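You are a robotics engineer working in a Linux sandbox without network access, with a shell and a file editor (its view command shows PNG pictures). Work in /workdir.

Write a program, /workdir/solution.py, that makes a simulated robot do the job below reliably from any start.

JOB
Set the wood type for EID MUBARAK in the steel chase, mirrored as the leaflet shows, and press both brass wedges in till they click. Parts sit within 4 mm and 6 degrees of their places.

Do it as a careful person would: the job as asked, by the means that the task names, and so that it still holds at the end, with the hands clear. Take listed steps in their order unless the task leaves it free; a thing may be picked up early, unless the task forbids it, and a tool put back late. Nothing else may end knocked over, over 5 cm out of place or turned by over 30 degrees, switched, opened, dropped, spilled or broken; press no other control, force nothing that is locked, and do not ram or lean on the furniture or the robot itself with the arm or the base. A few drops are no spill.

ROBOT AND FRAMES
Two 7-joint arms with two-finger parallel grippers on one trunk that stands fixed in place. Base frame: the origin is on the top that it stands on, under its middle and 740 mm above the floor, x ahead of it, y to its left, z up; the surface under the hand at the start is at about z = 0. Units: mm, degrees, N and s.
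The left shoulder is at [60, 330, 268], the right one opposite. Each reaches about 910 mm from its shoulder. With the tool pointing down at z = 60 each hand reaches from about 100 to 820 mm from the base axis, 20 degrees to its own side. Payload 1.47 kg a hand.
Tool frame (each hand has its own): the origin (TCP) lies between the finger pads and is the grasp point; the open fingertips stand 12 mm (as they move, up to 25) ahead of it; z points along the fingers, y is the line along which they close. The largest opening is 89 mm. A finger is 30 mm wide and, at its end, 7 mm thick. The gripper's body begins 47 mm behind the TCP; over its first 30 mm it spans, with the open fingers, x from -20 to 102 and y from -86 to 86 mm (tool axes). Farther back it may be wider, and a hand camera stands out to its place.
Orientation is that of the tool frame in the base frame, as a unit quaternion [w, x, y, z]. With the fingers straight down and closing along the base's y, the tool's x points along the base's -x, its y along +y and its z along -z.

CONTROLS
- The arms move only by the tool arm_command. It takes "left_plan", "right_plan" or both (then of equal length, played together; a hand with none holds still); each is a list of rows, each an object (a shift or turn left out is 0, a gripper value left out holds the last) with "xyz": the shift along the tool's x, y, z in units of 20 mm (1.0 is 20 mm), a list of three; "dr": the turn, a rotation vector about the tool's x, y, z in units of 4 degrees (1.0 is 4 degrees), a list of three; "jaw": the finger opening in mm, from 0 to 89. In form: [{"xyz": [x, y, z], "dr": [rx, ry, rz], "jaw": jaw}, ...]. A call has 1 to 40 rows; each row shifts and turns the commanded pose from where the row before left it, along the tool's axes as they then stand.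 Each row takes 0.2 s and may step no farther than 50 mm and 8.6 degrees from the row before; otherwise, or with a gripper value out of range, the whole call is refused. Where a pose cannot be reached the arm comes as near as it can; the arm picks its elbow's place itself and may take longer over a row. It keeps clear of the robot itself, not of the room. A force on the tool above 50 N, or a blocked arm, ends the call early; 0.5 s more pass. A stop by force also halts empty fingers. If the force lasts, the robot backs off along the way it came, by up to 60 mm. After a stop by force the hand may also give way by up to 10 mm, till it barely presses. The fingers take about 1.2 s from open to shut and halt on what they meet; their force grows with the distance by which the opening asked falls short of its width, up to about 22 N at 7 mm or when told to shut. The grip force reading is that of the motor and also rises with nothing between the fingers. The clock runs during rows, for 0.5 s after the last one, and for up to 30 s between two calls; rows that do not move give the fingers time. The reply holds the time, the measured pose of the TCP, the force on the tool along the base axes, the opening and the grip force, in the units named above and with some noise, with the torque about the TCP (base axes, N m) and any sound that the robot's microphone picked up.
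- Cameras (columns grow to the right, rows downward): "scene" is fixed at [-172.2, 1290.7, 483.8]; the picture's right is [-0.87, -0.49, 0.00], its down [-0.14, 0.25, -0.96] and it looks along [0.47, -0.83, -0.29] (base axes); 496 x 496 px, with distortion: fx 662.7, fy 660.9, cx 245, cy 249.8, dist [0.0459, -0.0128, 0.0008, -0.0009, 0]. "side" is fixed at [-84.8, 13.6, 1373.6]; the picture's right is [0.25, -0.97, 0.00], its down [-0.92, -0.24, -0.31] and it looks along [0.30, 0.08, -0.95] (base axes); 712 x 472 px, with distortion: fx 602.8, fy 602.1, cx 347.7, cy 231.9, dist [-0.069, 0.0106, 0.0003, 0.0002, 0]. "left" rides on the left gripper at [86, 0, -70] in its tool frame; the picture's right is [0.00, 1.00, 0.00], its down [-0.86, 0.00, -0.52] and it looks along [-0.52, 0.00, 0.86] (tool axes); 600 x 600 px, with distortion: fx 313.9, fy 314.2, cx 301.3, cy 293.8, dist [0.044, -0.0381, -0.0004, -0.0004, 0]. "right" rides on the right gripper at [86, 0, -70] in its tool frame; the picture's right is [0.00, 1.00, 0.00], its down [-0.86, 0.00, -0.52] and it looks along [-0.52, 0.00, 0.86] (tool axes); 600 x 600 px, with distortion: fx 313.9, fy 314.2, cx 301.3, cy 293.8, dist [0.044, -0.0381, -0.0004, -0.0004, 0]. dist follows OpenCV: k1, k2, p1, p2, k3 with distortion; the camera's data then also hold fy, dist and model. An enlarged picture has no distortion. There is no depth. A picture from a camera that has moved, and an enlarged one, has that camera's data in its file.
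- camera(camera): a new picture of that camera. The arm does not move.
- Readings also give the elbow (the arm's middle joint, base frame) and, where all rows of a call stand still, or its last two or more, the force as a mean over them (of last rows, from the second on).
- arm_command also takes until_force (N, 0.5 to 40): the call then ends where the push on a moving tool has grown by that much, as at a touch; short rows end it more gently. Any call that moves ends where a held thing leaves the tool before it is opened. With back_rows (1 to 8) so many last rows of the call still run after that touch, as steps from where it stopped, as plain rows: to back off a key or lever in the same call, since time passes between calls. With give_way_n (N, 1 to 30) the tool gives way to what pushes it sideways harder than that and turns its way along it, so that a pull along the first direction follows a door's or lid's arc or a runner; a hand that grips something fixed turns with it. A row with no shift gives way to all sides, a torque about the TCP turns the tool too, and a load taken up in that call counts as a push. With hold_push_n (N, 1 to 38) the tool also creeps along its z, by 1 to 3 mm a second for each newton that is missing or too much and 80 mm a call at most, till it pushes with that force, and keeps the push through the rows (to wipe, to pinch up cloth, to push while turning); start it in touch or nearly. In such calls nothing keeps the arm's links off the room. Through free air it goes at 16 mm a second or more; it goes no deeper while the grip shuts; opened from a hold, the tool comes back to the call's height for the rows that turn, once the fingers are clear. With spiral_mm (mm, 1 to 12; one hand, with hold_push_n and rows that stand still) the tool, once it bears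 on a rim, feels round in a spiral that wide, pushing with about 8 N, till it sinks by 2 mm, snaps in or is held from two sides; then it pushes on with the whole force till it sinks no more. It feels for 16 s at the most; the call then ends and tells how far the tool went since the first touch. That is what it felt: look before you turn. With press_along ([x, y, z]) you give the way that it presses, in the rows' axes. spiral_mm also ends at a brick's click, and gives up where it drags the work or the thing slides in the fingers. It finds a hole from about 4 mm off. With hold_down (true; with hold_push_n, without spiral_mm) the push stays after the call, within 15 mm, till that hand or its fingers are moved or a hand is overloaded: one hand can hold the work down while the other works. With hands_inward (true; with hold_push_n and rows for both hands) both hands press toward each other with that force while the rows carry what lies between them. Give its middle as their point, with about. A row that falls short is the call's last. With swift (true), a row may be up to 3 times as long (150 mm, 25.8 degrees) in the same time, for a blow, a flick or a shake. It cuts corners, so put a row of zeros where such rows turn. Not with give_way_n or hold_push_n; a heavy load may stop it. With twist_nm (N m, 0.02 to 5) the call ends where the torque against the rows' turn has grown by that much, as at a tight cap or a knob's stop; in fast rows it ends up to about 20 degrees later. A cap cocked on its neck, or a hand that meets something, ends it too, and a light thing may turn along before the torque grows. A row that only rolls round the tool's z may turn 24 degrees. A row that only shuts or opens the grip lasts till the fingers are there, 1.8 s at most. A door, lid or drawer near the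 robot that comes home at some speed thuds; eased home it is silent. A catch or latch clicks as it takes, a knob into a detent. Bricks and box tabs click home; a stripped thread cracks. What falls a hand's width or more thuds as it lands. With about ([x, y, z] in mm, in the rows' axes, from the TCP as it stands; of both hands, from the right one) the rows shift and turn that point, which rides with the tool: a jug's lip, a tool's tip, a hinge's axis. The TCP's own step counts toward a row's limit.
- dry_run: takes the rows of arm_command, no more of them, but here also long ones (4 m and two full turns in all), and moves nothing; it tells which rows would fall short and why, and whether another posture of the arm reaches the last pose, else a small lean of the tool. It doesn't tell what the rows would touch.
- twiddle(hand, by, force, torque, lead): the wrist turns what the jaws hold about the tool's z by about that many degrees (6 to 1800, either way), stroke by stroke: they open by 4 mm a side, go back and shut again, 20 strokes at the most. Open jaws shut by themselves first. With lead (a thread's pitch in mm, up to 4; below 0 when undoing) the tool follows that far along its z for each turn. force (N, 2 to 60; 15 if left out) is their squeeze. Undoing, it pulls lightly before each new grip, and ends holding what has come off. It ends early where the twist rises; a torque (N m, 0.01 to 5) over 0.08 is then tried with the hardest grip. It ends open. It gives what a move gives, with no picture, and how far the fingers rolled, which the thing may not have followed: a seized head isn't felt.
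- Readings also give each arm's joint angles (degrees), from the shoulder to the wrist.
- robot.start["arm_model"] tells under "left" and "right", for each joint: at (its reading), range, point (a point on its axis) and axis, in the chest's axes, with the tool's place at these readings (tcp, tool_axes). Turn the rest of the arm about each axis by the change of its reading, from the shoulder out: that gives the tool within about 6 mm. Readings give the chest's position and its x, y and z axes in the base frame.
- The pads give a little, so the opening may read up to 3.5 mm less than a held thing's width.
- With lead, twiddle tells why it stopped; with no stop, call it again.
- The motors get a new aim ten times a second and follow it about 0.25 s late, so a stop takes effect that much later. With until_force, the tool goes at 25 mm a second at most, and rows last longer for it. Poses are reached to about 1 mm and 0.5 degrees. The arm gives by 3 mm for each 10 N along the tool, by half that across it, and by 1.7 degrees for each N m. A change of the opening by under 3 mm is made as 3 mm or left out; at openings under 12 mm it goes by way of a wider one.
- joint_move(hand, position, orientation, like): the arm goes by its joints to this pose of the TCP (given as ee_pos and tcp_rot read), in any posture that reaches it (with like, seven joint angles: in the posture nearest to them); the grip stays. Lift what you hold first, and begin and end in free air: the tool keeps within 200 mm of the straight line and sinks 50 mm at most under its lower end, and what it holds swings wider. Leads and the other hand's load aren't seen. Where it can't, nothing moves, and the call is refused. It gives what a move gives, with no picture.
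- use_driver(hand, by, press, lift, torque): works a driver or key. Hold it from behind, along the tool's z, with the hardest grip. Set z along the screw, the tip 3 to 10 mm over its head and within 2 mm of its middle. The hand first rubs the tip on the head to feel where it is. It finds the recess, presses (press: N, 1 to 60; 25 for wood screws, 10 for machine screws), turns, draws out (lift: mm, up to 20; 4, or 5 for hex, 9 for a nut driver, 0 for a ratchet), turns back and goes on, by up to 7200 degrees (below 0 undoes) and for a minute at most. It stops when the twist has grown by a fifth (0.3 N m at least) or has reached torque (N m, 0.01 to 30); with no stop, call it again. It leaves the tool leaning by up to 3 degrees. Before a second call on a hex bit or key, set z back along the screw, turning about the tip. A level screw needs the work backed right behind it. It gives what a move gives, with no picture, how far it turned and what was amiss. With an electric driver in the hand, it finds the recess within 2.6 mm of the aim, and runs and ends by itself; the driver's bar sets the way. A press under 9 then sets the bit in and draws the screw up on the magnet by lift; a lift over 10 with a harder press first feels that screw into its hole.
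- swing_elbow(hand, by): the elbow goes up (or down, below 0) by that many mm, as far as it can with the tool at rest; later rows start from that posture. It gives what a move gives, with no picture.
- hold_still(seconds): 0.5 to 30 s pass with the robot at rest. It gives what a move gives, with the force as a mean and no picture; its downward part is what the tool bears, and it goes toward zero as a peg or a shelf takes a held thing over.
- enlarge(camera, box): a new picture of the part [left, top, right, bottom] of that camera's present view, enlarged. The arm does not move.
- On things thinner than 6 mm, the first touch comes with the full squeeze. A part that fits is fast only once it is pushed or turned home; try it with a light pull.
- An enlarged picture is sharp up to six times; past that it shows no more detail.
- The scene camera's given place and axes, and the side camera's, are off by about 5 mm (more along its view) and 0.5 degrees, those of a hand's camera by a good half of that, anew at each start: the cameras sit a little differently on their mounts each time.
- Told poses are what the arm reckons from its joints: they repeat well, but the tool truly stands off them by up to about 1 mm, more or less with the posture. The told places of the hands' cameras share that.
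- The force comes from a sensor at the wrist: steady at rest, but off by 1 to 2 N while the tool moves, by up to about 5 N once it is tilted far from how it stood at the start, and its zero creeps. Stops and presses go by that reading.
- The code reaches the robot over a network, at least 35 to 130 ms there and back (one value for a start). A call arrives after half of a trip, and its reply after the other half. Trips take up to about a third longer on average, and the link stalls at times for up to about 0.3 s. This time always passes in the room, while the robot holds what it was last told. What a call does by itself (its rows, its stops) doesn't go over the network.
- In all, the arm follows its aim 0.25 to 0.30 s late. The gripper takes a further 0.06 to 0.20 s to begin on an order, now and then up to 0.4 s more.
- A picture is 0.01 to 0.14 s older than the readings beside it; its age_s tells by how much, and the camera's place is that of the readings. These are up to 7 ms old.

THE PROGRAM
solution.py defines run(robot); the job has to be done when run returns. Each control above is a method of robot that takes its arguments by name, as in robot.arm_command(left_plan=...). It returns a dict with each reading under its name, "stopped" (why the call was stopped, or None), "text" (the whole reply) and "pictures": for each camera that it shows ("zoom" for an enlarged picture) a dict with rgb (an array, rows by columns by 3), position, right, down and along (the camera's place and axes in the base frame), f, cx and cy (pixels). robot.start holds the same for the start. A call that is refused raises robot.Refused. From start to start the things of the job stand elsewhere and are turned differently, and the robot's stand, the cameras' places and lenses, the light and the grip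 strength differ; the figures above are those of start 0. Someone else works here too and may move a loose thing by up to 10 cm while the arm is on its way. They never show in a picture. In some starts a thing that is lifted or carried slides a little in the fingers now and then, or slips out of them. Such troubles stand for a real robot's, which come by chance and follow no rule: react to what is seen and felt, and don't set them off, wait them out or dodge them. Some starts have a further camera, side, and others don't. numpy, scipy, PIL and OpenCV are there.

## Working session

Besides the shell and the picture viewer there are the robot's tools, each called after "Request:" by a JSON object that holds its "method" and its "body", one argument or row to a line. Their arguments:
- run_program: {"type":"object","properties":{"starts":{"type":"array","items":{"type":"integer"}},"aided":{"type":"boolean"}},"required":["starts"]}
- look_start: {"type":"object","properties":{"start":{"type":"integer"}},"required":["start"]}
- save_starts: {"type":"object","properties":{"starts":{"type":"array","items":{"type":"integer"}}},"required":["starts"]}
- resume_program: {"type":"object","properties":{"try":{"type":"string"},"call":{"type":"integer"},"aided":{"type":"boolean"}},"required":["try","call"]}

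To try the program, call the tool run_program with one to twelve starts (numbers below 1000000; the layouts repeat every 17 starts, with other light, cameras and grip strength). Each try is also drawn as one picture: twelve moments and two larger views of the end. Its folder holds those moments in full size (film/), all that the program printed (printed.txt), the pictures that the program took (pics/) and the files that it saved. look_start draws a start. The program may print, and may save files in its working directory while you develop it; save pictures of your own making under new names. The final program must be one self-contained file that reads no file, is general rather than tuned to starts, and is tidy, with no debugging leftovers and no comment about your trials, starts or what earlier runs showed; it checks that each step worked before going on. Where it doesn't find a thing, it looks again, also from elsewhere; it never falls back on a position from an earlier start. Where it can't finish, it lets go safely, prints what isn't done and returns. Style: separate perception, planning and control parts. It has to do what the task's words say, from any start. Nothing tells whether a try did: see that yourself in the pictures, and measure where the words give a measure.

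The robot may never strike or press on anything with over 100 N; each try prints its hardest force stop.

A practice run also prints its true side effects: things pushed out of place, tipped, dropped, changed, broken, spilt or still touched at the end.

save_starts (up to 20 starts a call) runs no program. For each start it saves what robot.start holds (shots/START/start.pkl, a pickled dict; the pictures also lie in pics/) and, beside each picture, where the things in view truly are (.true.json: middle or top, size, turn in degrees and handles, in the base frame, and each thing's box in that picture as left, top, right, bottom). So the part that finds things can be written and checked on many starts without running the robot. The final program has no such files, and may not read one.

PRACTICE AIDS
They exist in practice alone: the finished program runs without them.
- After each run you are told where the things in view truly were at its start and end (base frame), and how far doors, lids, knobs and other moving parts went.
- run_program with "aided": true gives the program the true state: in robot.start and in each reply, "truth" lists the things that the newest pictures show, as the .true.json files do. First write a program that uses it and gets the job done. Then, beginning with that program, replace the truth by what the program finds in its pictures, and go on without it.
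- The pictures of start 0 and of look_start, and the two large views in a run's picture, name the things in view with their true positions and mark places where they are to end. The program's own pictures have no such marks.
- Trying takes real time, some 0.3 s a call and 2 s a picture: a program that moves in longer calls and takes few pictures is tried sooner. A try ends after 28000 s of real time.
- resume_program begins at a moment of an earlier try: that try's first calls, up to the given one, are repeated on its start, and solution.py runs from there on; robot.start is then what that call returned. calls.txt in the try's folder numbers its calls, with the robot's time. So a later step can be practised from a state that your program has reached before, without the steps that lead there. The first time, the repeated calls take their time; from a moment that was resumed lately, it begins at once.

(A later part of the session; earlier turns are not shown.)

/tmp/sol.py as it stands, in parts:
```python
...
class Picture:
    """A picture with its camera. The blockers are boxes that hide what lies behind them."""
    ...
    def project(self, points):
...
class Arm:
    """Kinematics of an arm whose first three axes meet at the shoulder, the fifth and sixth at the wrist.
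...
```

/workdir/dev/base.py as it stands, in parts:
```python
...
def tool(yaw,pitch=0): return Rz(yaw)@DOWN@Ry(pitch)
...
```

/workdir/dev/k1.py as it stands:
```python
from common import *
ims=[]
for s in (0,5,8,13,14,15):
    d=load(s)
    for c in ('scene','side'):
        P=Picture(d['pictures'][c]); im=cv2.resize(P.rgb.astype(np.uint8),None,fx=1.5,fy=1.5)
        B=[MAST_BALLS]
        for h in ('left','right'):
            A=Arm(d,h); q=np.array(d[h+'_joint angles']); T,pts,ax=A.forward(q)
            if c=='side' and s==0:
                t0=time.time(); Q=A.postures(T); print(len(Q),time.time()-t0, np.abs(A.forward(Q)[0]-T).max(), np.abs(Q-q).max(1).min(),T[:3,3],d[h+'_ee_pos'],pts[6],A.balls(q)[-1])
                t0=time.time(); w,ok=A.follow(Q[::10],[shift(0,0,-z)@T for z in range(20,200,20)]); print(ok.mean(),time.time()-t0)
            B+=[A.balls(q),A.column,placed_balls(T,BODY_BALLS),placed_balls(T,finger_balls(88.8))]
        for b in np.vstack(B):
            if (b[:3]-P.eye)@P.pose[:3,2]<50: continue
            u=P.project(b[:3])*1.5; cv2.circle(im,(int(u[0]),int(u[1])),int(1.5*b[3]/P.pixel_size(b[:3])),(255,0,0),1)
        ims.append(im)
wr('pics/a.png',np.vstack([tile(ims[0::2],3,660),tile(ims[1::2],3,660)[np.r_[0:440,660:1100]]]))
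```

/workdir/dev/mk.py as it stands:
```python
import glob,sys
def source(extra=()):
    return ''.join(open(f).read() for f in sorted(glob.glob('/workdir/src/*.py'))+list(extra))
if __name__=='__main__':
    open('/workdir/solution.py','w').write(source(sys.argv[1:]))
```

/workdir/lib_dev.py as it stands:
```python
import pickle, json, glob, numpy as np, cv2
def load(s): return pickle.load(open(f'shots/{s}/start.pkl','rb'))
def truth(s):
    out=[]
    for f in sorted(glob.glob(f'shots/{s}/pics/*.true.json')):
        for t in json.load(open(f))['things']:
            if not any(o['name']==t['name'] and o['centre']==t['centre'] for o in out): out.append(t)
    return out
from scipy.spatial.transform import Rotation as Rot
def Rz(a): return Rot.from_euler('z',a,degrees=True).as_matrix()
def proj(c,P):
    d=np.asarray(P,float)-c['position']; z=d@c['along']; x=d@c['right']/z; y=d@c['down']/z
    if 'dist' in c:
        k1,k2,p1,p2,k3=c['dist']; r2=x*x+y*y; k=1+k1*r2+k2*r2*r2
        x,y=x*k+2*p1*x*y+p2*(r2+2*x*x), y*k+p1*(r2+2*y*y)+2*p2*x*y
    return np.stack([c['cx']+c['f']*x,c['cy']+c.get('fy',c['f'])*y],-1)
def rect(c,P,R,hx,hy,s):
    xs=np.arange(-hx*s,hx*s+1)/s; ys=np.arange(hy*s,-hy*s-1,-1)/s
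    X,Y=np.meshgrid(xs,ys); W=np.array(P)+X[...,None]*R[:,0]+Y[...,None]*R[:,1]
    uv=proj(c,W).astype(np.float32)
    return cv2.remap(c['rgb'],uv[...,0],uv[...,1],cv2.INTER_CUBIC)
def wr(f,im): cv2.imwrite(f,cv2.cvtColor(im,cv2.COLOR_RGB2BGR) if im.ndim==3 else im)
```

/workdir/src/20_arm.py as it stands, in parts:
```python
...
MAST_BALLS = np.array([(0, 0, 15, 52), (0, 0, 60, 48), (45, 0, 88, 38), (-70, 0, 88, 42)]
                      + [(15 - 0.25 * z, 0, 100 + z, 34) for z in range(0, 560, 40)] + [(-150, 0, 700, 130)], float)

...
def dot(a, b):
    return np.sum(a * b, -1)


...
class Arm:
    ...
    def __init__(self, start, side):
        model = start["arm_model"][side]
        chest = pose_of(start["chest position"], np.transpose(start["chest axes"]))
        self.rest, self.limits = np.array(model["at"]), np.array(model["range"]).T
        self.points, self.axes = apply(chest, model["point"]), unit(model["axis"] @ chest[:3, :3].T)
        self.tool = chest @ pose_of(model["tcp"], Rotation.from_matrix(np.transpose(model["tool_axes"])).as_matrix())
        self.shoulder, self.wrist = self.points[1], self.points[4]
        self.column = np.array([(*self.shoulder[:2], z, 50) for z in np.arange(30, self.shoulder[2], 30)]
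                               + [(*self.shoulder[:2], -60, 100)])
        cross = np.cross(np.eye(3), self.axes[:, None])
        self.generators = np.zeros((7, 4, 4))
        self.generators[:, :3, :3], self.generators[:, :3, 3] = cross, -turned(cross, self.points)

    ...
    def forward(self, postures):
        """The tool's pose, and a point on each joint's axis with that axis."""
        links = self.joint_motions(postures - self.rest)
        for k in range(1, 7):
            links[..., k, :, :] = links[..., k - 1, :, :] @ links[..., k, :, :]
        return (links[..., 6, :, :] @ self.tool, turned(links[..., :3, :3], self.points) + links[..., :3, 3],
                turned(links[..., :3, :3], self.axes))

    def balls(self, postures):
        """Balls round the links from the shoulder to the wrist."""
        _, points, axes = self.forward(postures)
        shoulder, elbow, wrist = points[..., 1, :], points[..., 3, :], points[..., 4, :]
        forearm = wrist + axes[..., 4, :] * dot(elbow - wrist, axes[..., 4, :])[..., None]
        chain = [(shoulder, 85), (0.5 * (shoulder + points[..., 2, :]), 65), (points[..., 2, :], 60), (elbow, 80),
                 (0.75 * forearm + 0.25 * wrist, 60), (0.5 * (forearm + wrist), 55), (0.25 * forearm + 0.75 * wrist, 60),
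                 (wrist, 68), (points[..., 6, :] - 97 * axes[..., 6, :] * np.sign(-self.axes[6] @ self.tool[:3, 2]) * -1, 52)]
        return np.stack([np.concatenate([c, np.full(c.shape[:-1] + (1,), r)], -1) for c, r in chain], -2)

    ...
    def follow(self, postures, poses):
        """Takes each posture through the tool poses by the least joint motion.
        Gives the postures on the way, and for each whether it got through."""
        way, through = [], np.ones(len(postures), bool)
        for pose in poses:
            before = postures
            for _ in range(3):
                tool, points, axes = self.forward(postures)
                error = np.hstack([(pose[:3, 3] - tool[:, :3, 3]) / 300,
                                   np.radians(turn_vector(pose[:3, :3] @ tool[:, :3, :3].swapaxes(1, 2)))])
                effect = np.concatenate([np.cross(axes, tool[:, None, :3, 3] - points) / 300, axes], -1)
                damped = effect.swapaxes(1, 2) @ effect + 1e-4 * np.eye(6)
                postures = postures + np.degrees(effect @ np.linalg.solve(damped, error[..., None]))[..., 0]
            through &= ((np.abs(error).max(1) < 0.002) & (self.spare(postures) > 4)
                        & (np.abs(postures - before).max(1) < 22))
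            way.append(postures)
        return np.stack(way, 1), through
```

View /workdir/pics/a.png

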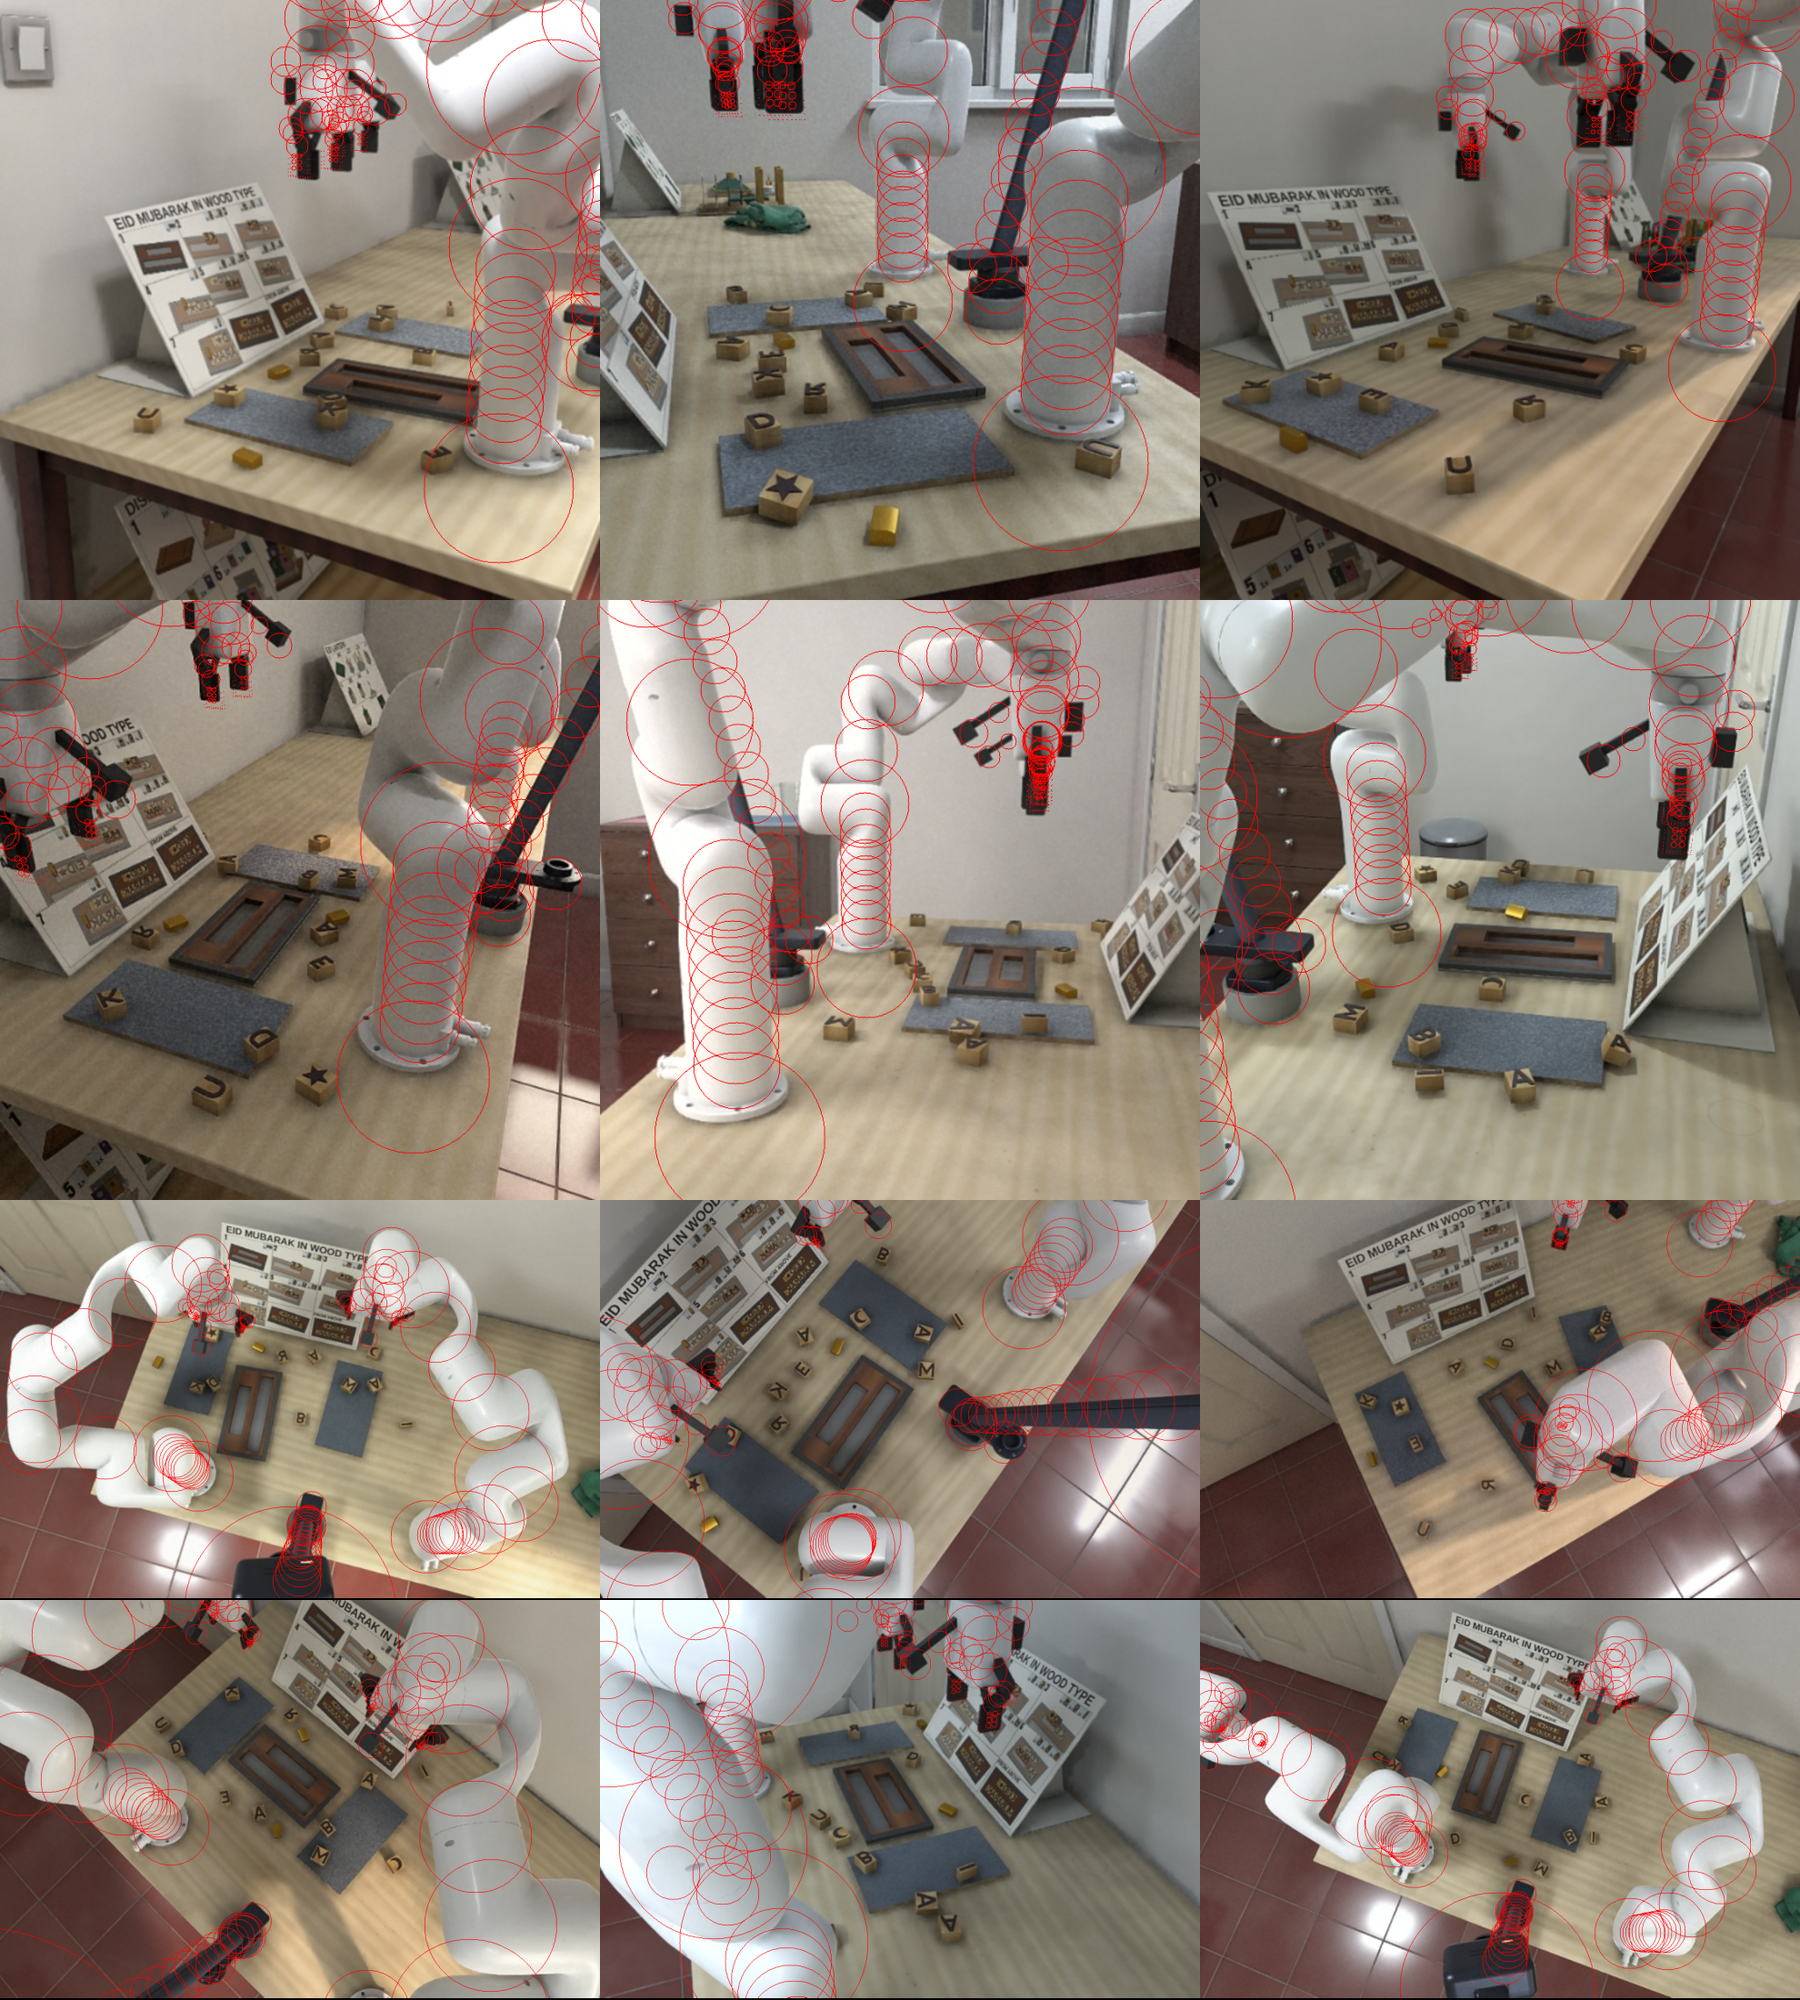

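```bash
cd /workdir; python3 - <<'E'
import re
s=open('src/20_arm.py').read()
a=s.index('        _, points, axes = self.forward(postures)\n        shoulder, elbow'); b=s.index('        return np.stack([np.concatenate([c')
s=s[:a]+'''        tool, points, axes = self.forward(postures)
        _, shoulder, upper, elbow, wrist, _, _ = np.moveaxis(points, -2, 0)
        _, lift, _, bend, roll, nod, _ = np.moveaxis(axes, -2, 0)
        forearm = wrist + roll * dot(elbow - wrist, roll)[..., None]
        chain = [(shoulder, 62), (shoulder + 70 * lift, 62), (0.65 * shoulder + 0.35 * upper + 35 * lift, 62),
                 (0.35 * shoulder + 0.65 * upper, 58), (upper + 30 * bend, 62), (elbow, 58), (elbow + 75 * bend, 62),
                 (0.85 * forearm + 0.15 * wrist + 30 * bend, 65), (0.55 * forearm + 0.45 * wrist, 52),
                 (0.3 * forearm + 0.7 * wrist + 40 * nod, 52), (wrist + 45 * nod, 52), (wrist - 10 * nod, 52),
                 (tool[..., :3, 3] - 255 * tool[..., :3, 2], 55)]
'''+s[b:]
s=s.replace('[(15 - 0.25 * z, 0, 100 + z, 34) for z in range(0, 560, 40)] + [(-150, 0, 700, 130)]','[(5 - 0.36 * z, 0, 100 + z, 34) for z in range(0, 600, 40)] + [(-230, 0, 780, 150)]')
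s=s.replace("+ [(*self.shoulder[:2], -60, 100)])","+ [(*self.shoulder[:2], -10, 68)])")
open('src/20_arm.py','w').write(s)
E
sed -i 's/for s in (0,5,8,13,14,15)/for s in (0,5,2,13,14,7)/' dev/k1.py; python3 dev/k1.py
```

```text
110 0.0009860992431640625 0.15102859148373682 2.5025676003305364 [354.42 297.46 347.91] [354.6, 297.3, 347.8] [354.26 297.47 497.71] [354.27 297.41 602.91  55.  ]
0.6363636363636364 0.00360870361328125
44 0.0006673336029052734 0.12382507385646946 25.95332788866683 [461.67 -26.93 338.37] [462.0, -27.1, 338.4] [461.82 -26.77 488.17] [461.83 -26.71 593.37  55.  ]
0.6 0.003088712692260742
```

View /workdir/pics/a.png

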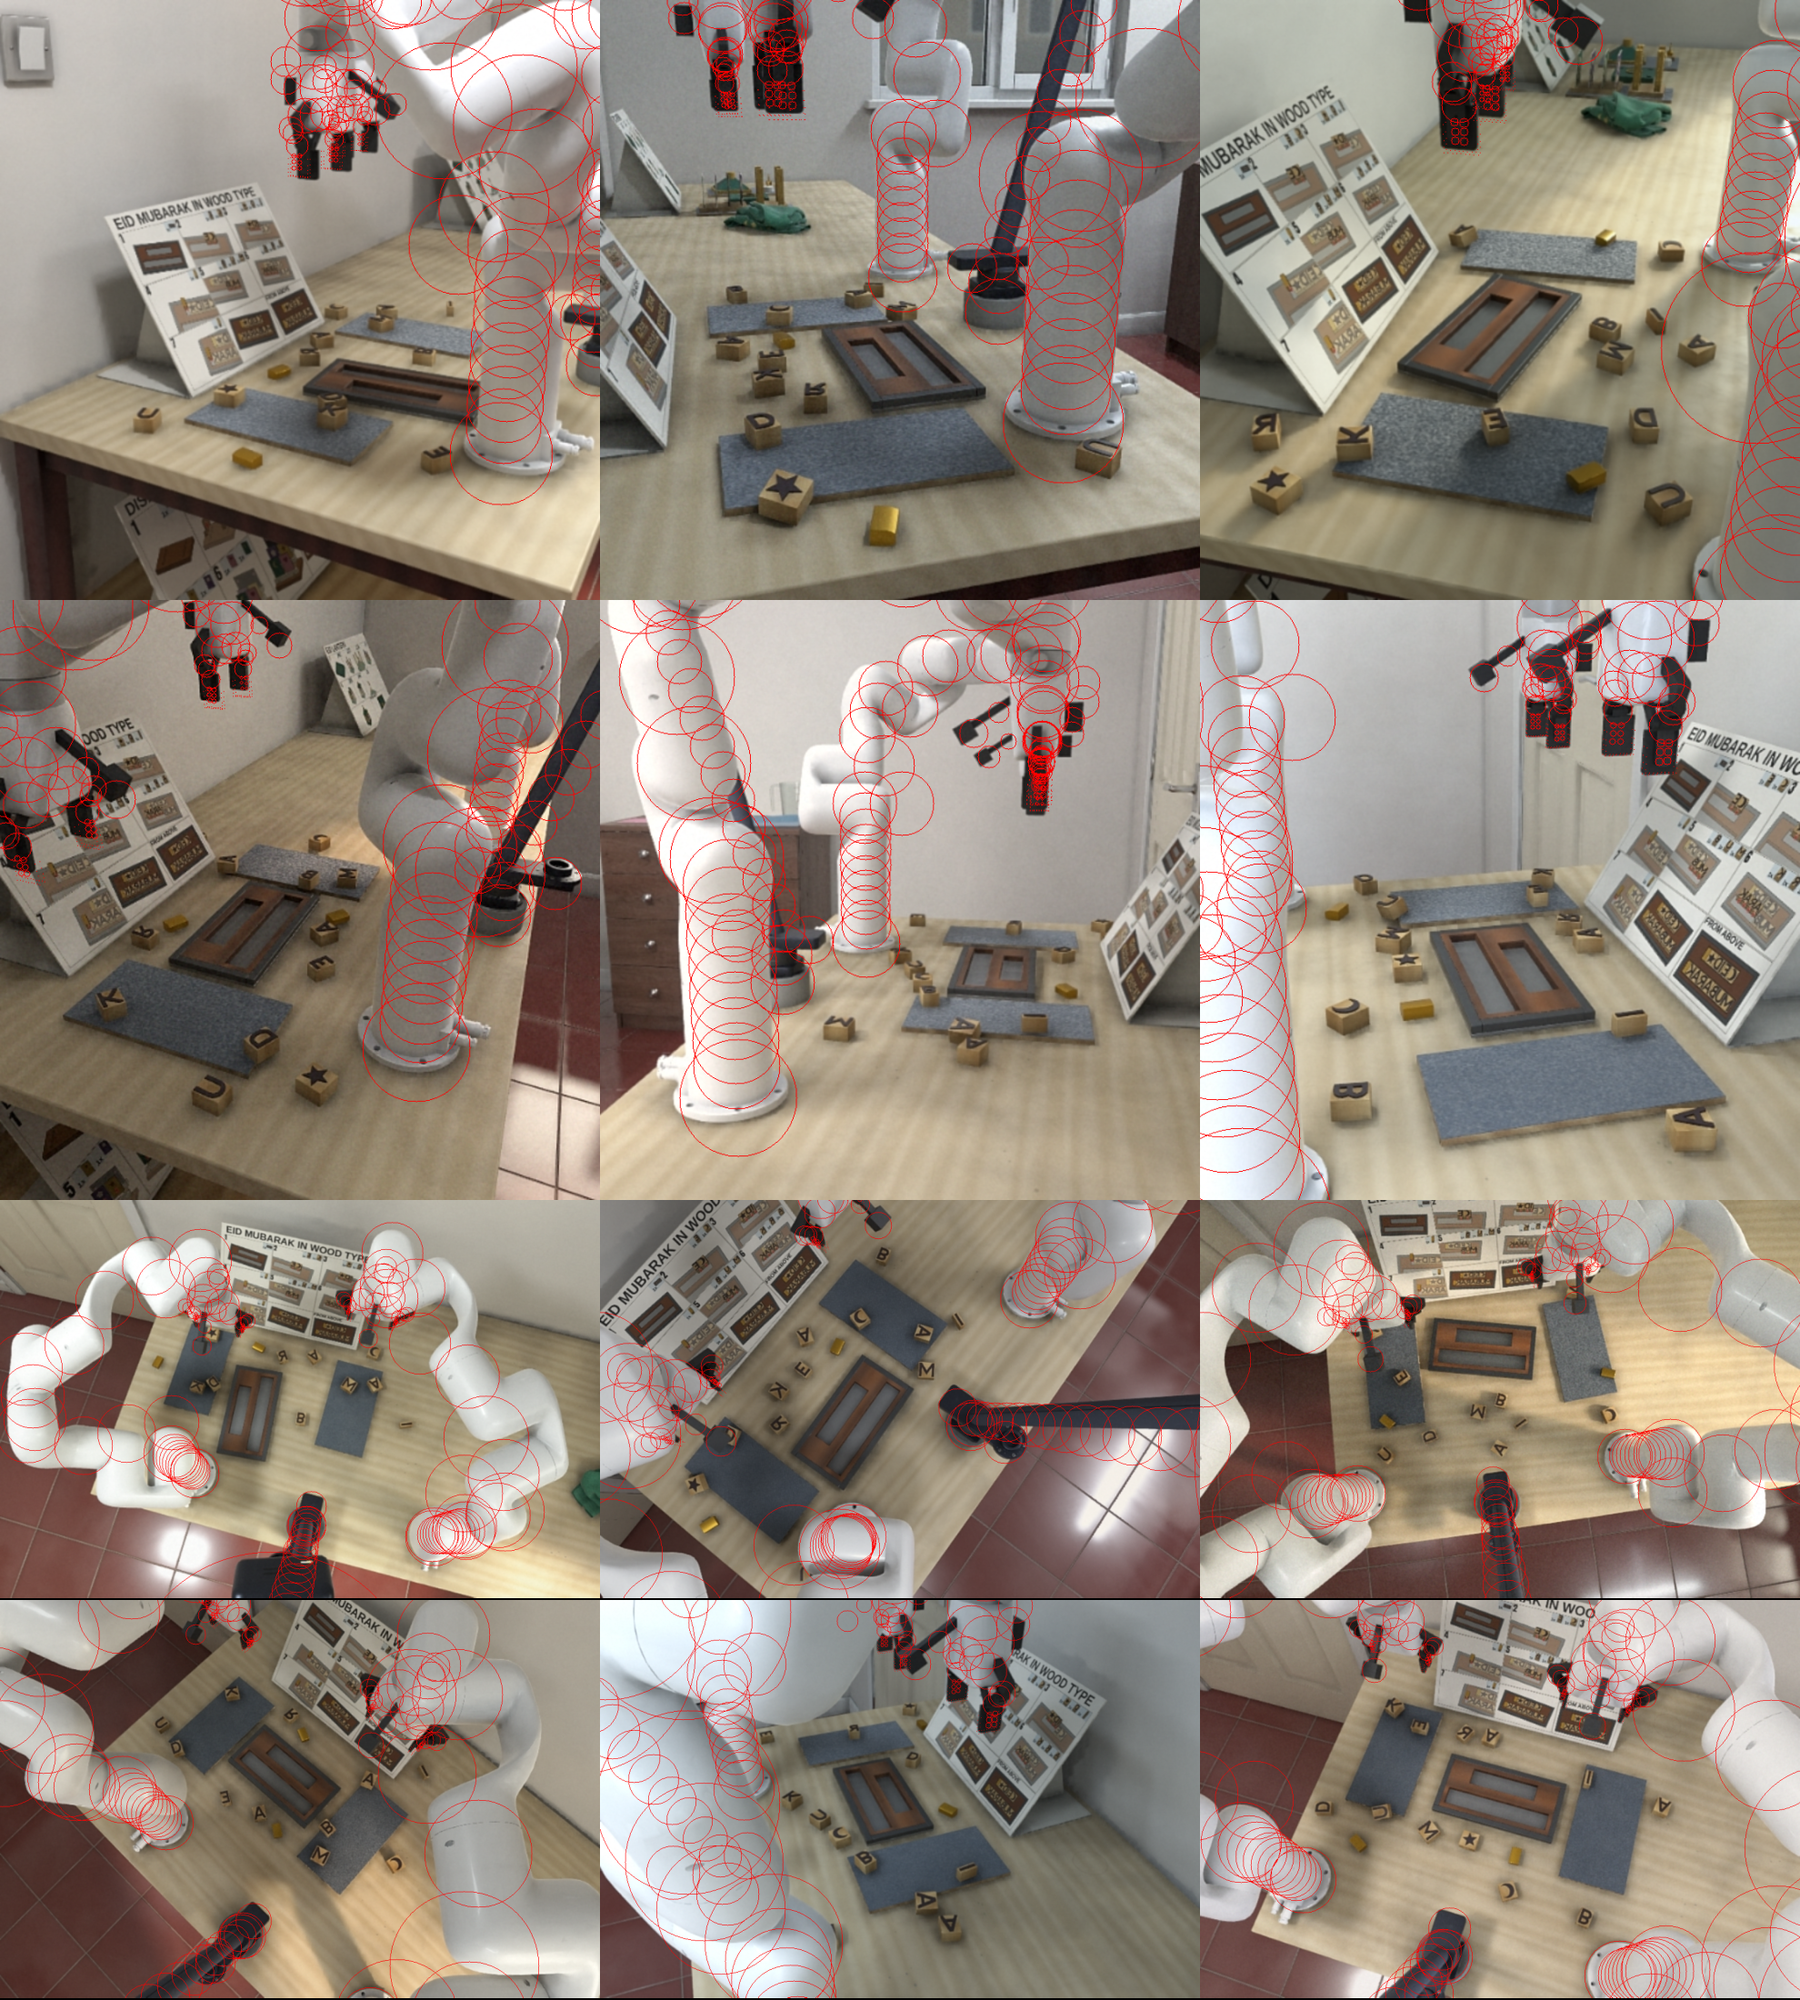

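```bash
cd /workdir; python3 - <<'E'
s=open('src/20_arm.py').read()
a=s.index('        chain = [(shoulder, 62)'); b=s.index('        return np.stack([np.concatenate([c')
s=s[:a]+'''        chain = [(shoulder, 58), (shoulder - 75 * lift, 62), (0.6 * shoulder + 0.4 * upper - 50 * lift, 68),
                 (0.35 * shoulder + 0.65 * upper, 55), (upper - 40 * bend, 62), (elbow, 58), (elbow - 80 * bend, 60),
                 (0.85 * forearm + 0.15 * wrist - 35 * bend, 65), (0.55 * forearm + 0.45 * wrist, 50),
                 (0.28 * forearm + 0.72 * wrist - 55 * nod, 48), (wrist - 50 * nod, 50), (wrist + 5 * nod, 50),
                 (tool[..., :3, 3] - 255 * tool[..., :3, 2], 52)]
'''+s[b:]
open('src/20_arm.py','w').write(s)
E
python3 dev/k1.py >/dev/null; python3 - <<'E'
import cv2
im=cv2.imread('/workdir/pics/a.png'); cv2.imwrite('/workdir/pics/a.png',im[1320:])
E
```

```text
(no output)
```

View /workdir/pics/a.png

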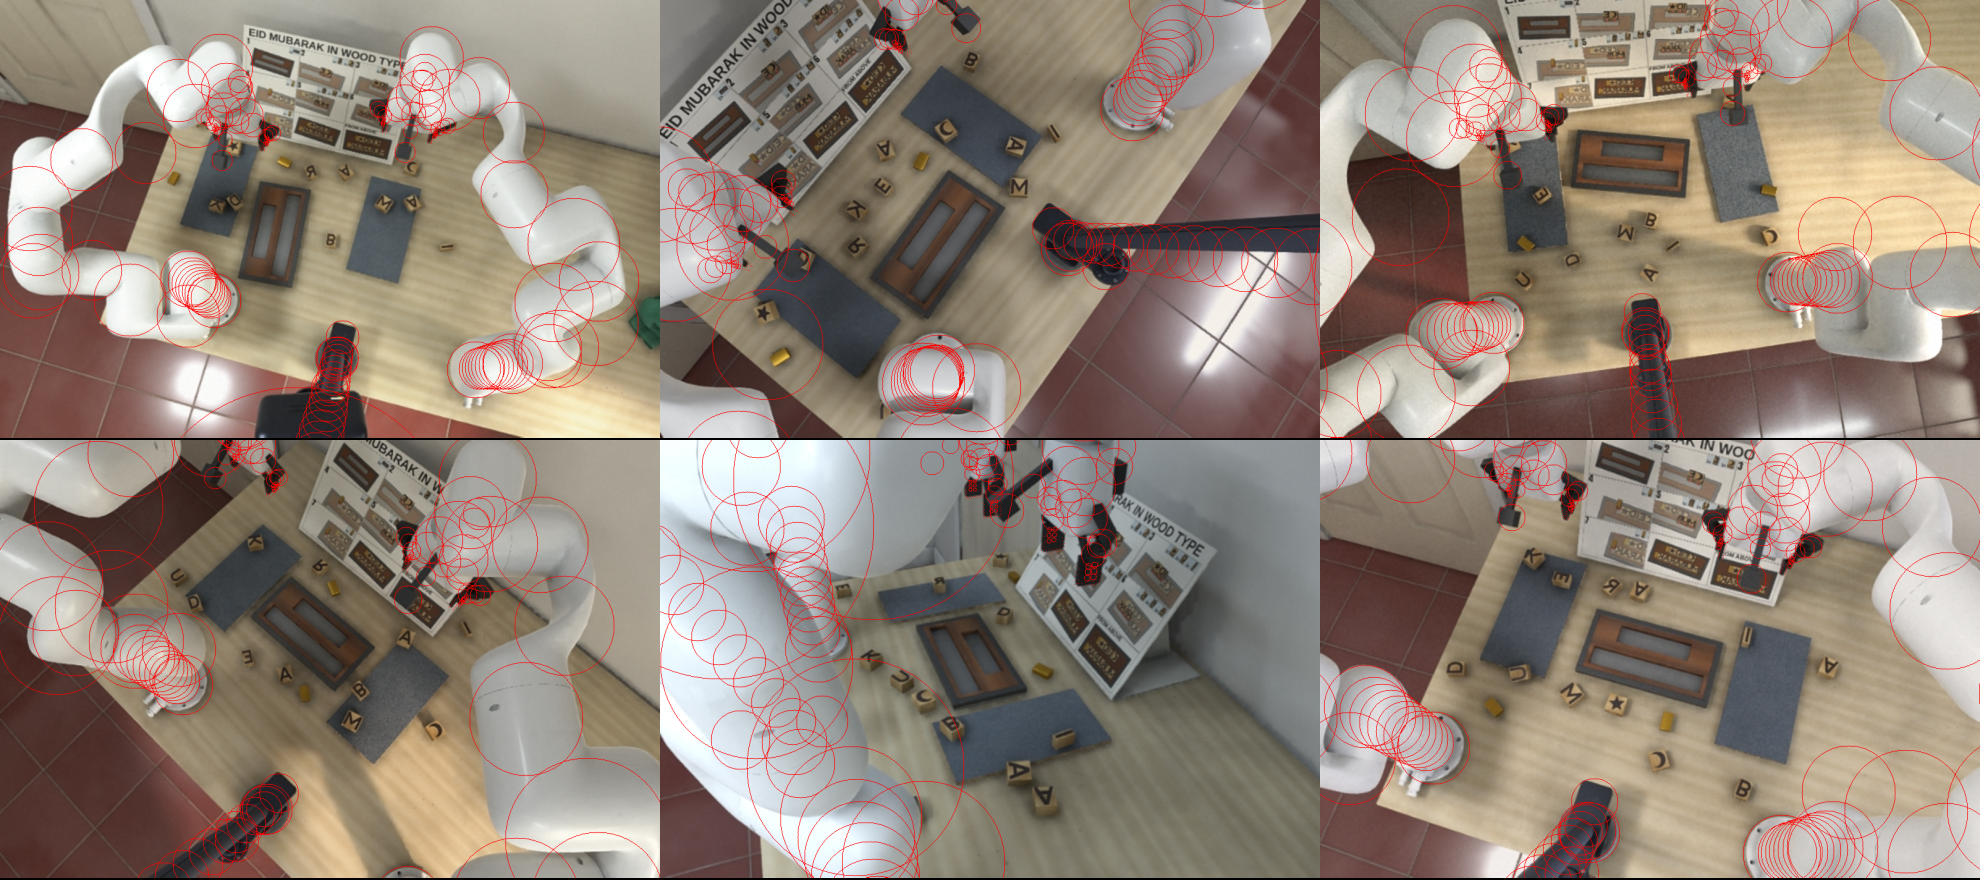

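```bash
cd /workdir; cat > dev/k2.py <<'E'
from common import *
d=load(0)
for h in ('left','right'):
    A=Arm(d,h); T,p,a=A.forward(np.zeros(7)); print(h,T,np.c_[p,a],A.limits,sep='\n')
ims=[]
for s,c in((0,'side'),(2,'side'),(9,'side'),(16,'side')):
    d=load(s); P=Picture(d['pictures'][c]); im=P.rgb.astype(np.uint8).copy()
    for h in ('left','right'):
        A=Arm(d,h); T,p,a=A.forward(np.array(d[h+'_joint angles']))
        for k in (1,3,5):
            o=p[k] if k<5 else p[k]+0*a[4]
            u,v=P.project(np.array([o,o+80*a[k]])).astype(int); cv2.arrowedLine(im,tuple(u),tuple(v),(255,0,0),2)
    ims.append(im)
wr('pics/a.png',np.vstack([np.hstack(ims[:2]),np.hstack(ims[2:])]))
E
python3 dev/k2.py
```

```text
left
[[  -1.      0.      0.    -40.92]
 [  -0.     -1.      0.    330.06]
 [   0.      0.      1.   1150.37]
 [   0.      0.      0.      1.  ]]
[[  59.9   330.    268.      0.      0.     -1.  ]
 [  59.9   330.    268.     -0.      1.     -0.  ]
 [  59.99  329.99  561.03   -0.     -0.     -1.  ]
 [ 112.47  329.99  561.01   -0.      1.     -0.  ]
 [  34.94  330.06  903.53   -0.     -0.     -1.  ]
 [  34.94  330.06  903.53   -0.      1.     -0.  ]
 [ -41.    330.02 1000.57   -0.     -0.     -1.  ]]
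[[-175. -116. -175.   -3. -175.  -95. -175.]
 [ 175.  118.  175.  181.  175.  178.  175.]]
right
[[  -1.     -0.     -0.    -41.22]
 [   0.     -1.     -0.   -329.96]
 [  -0.     -0.      1.   1150.43]
 [   0.      0.      0.      1.  ]]
[[  59.9  -330.    268.      0.      0.      1.  ]
 [  59.9  -330.    268.      0.      1.      0.  ]
 [  59.85 -329.95  561.05   -0.     -0.      1.  ]
 [ 112.37 -330.07  561.09    0.      1.      0.  ]
 [  34.87 -329.93  903.57   -0.      0.      1.  ]
 [  34.87 -329.93  903.57    0.      1.     -0.  ]
 [ -41.16 -329.98 1000.63   -0.      0.      1.  ]]
[[-175. -116. -175.   -3. -175.  -95. -175.]
 [ 175.  118.  175.  181.  175.  178.  175.]]
```

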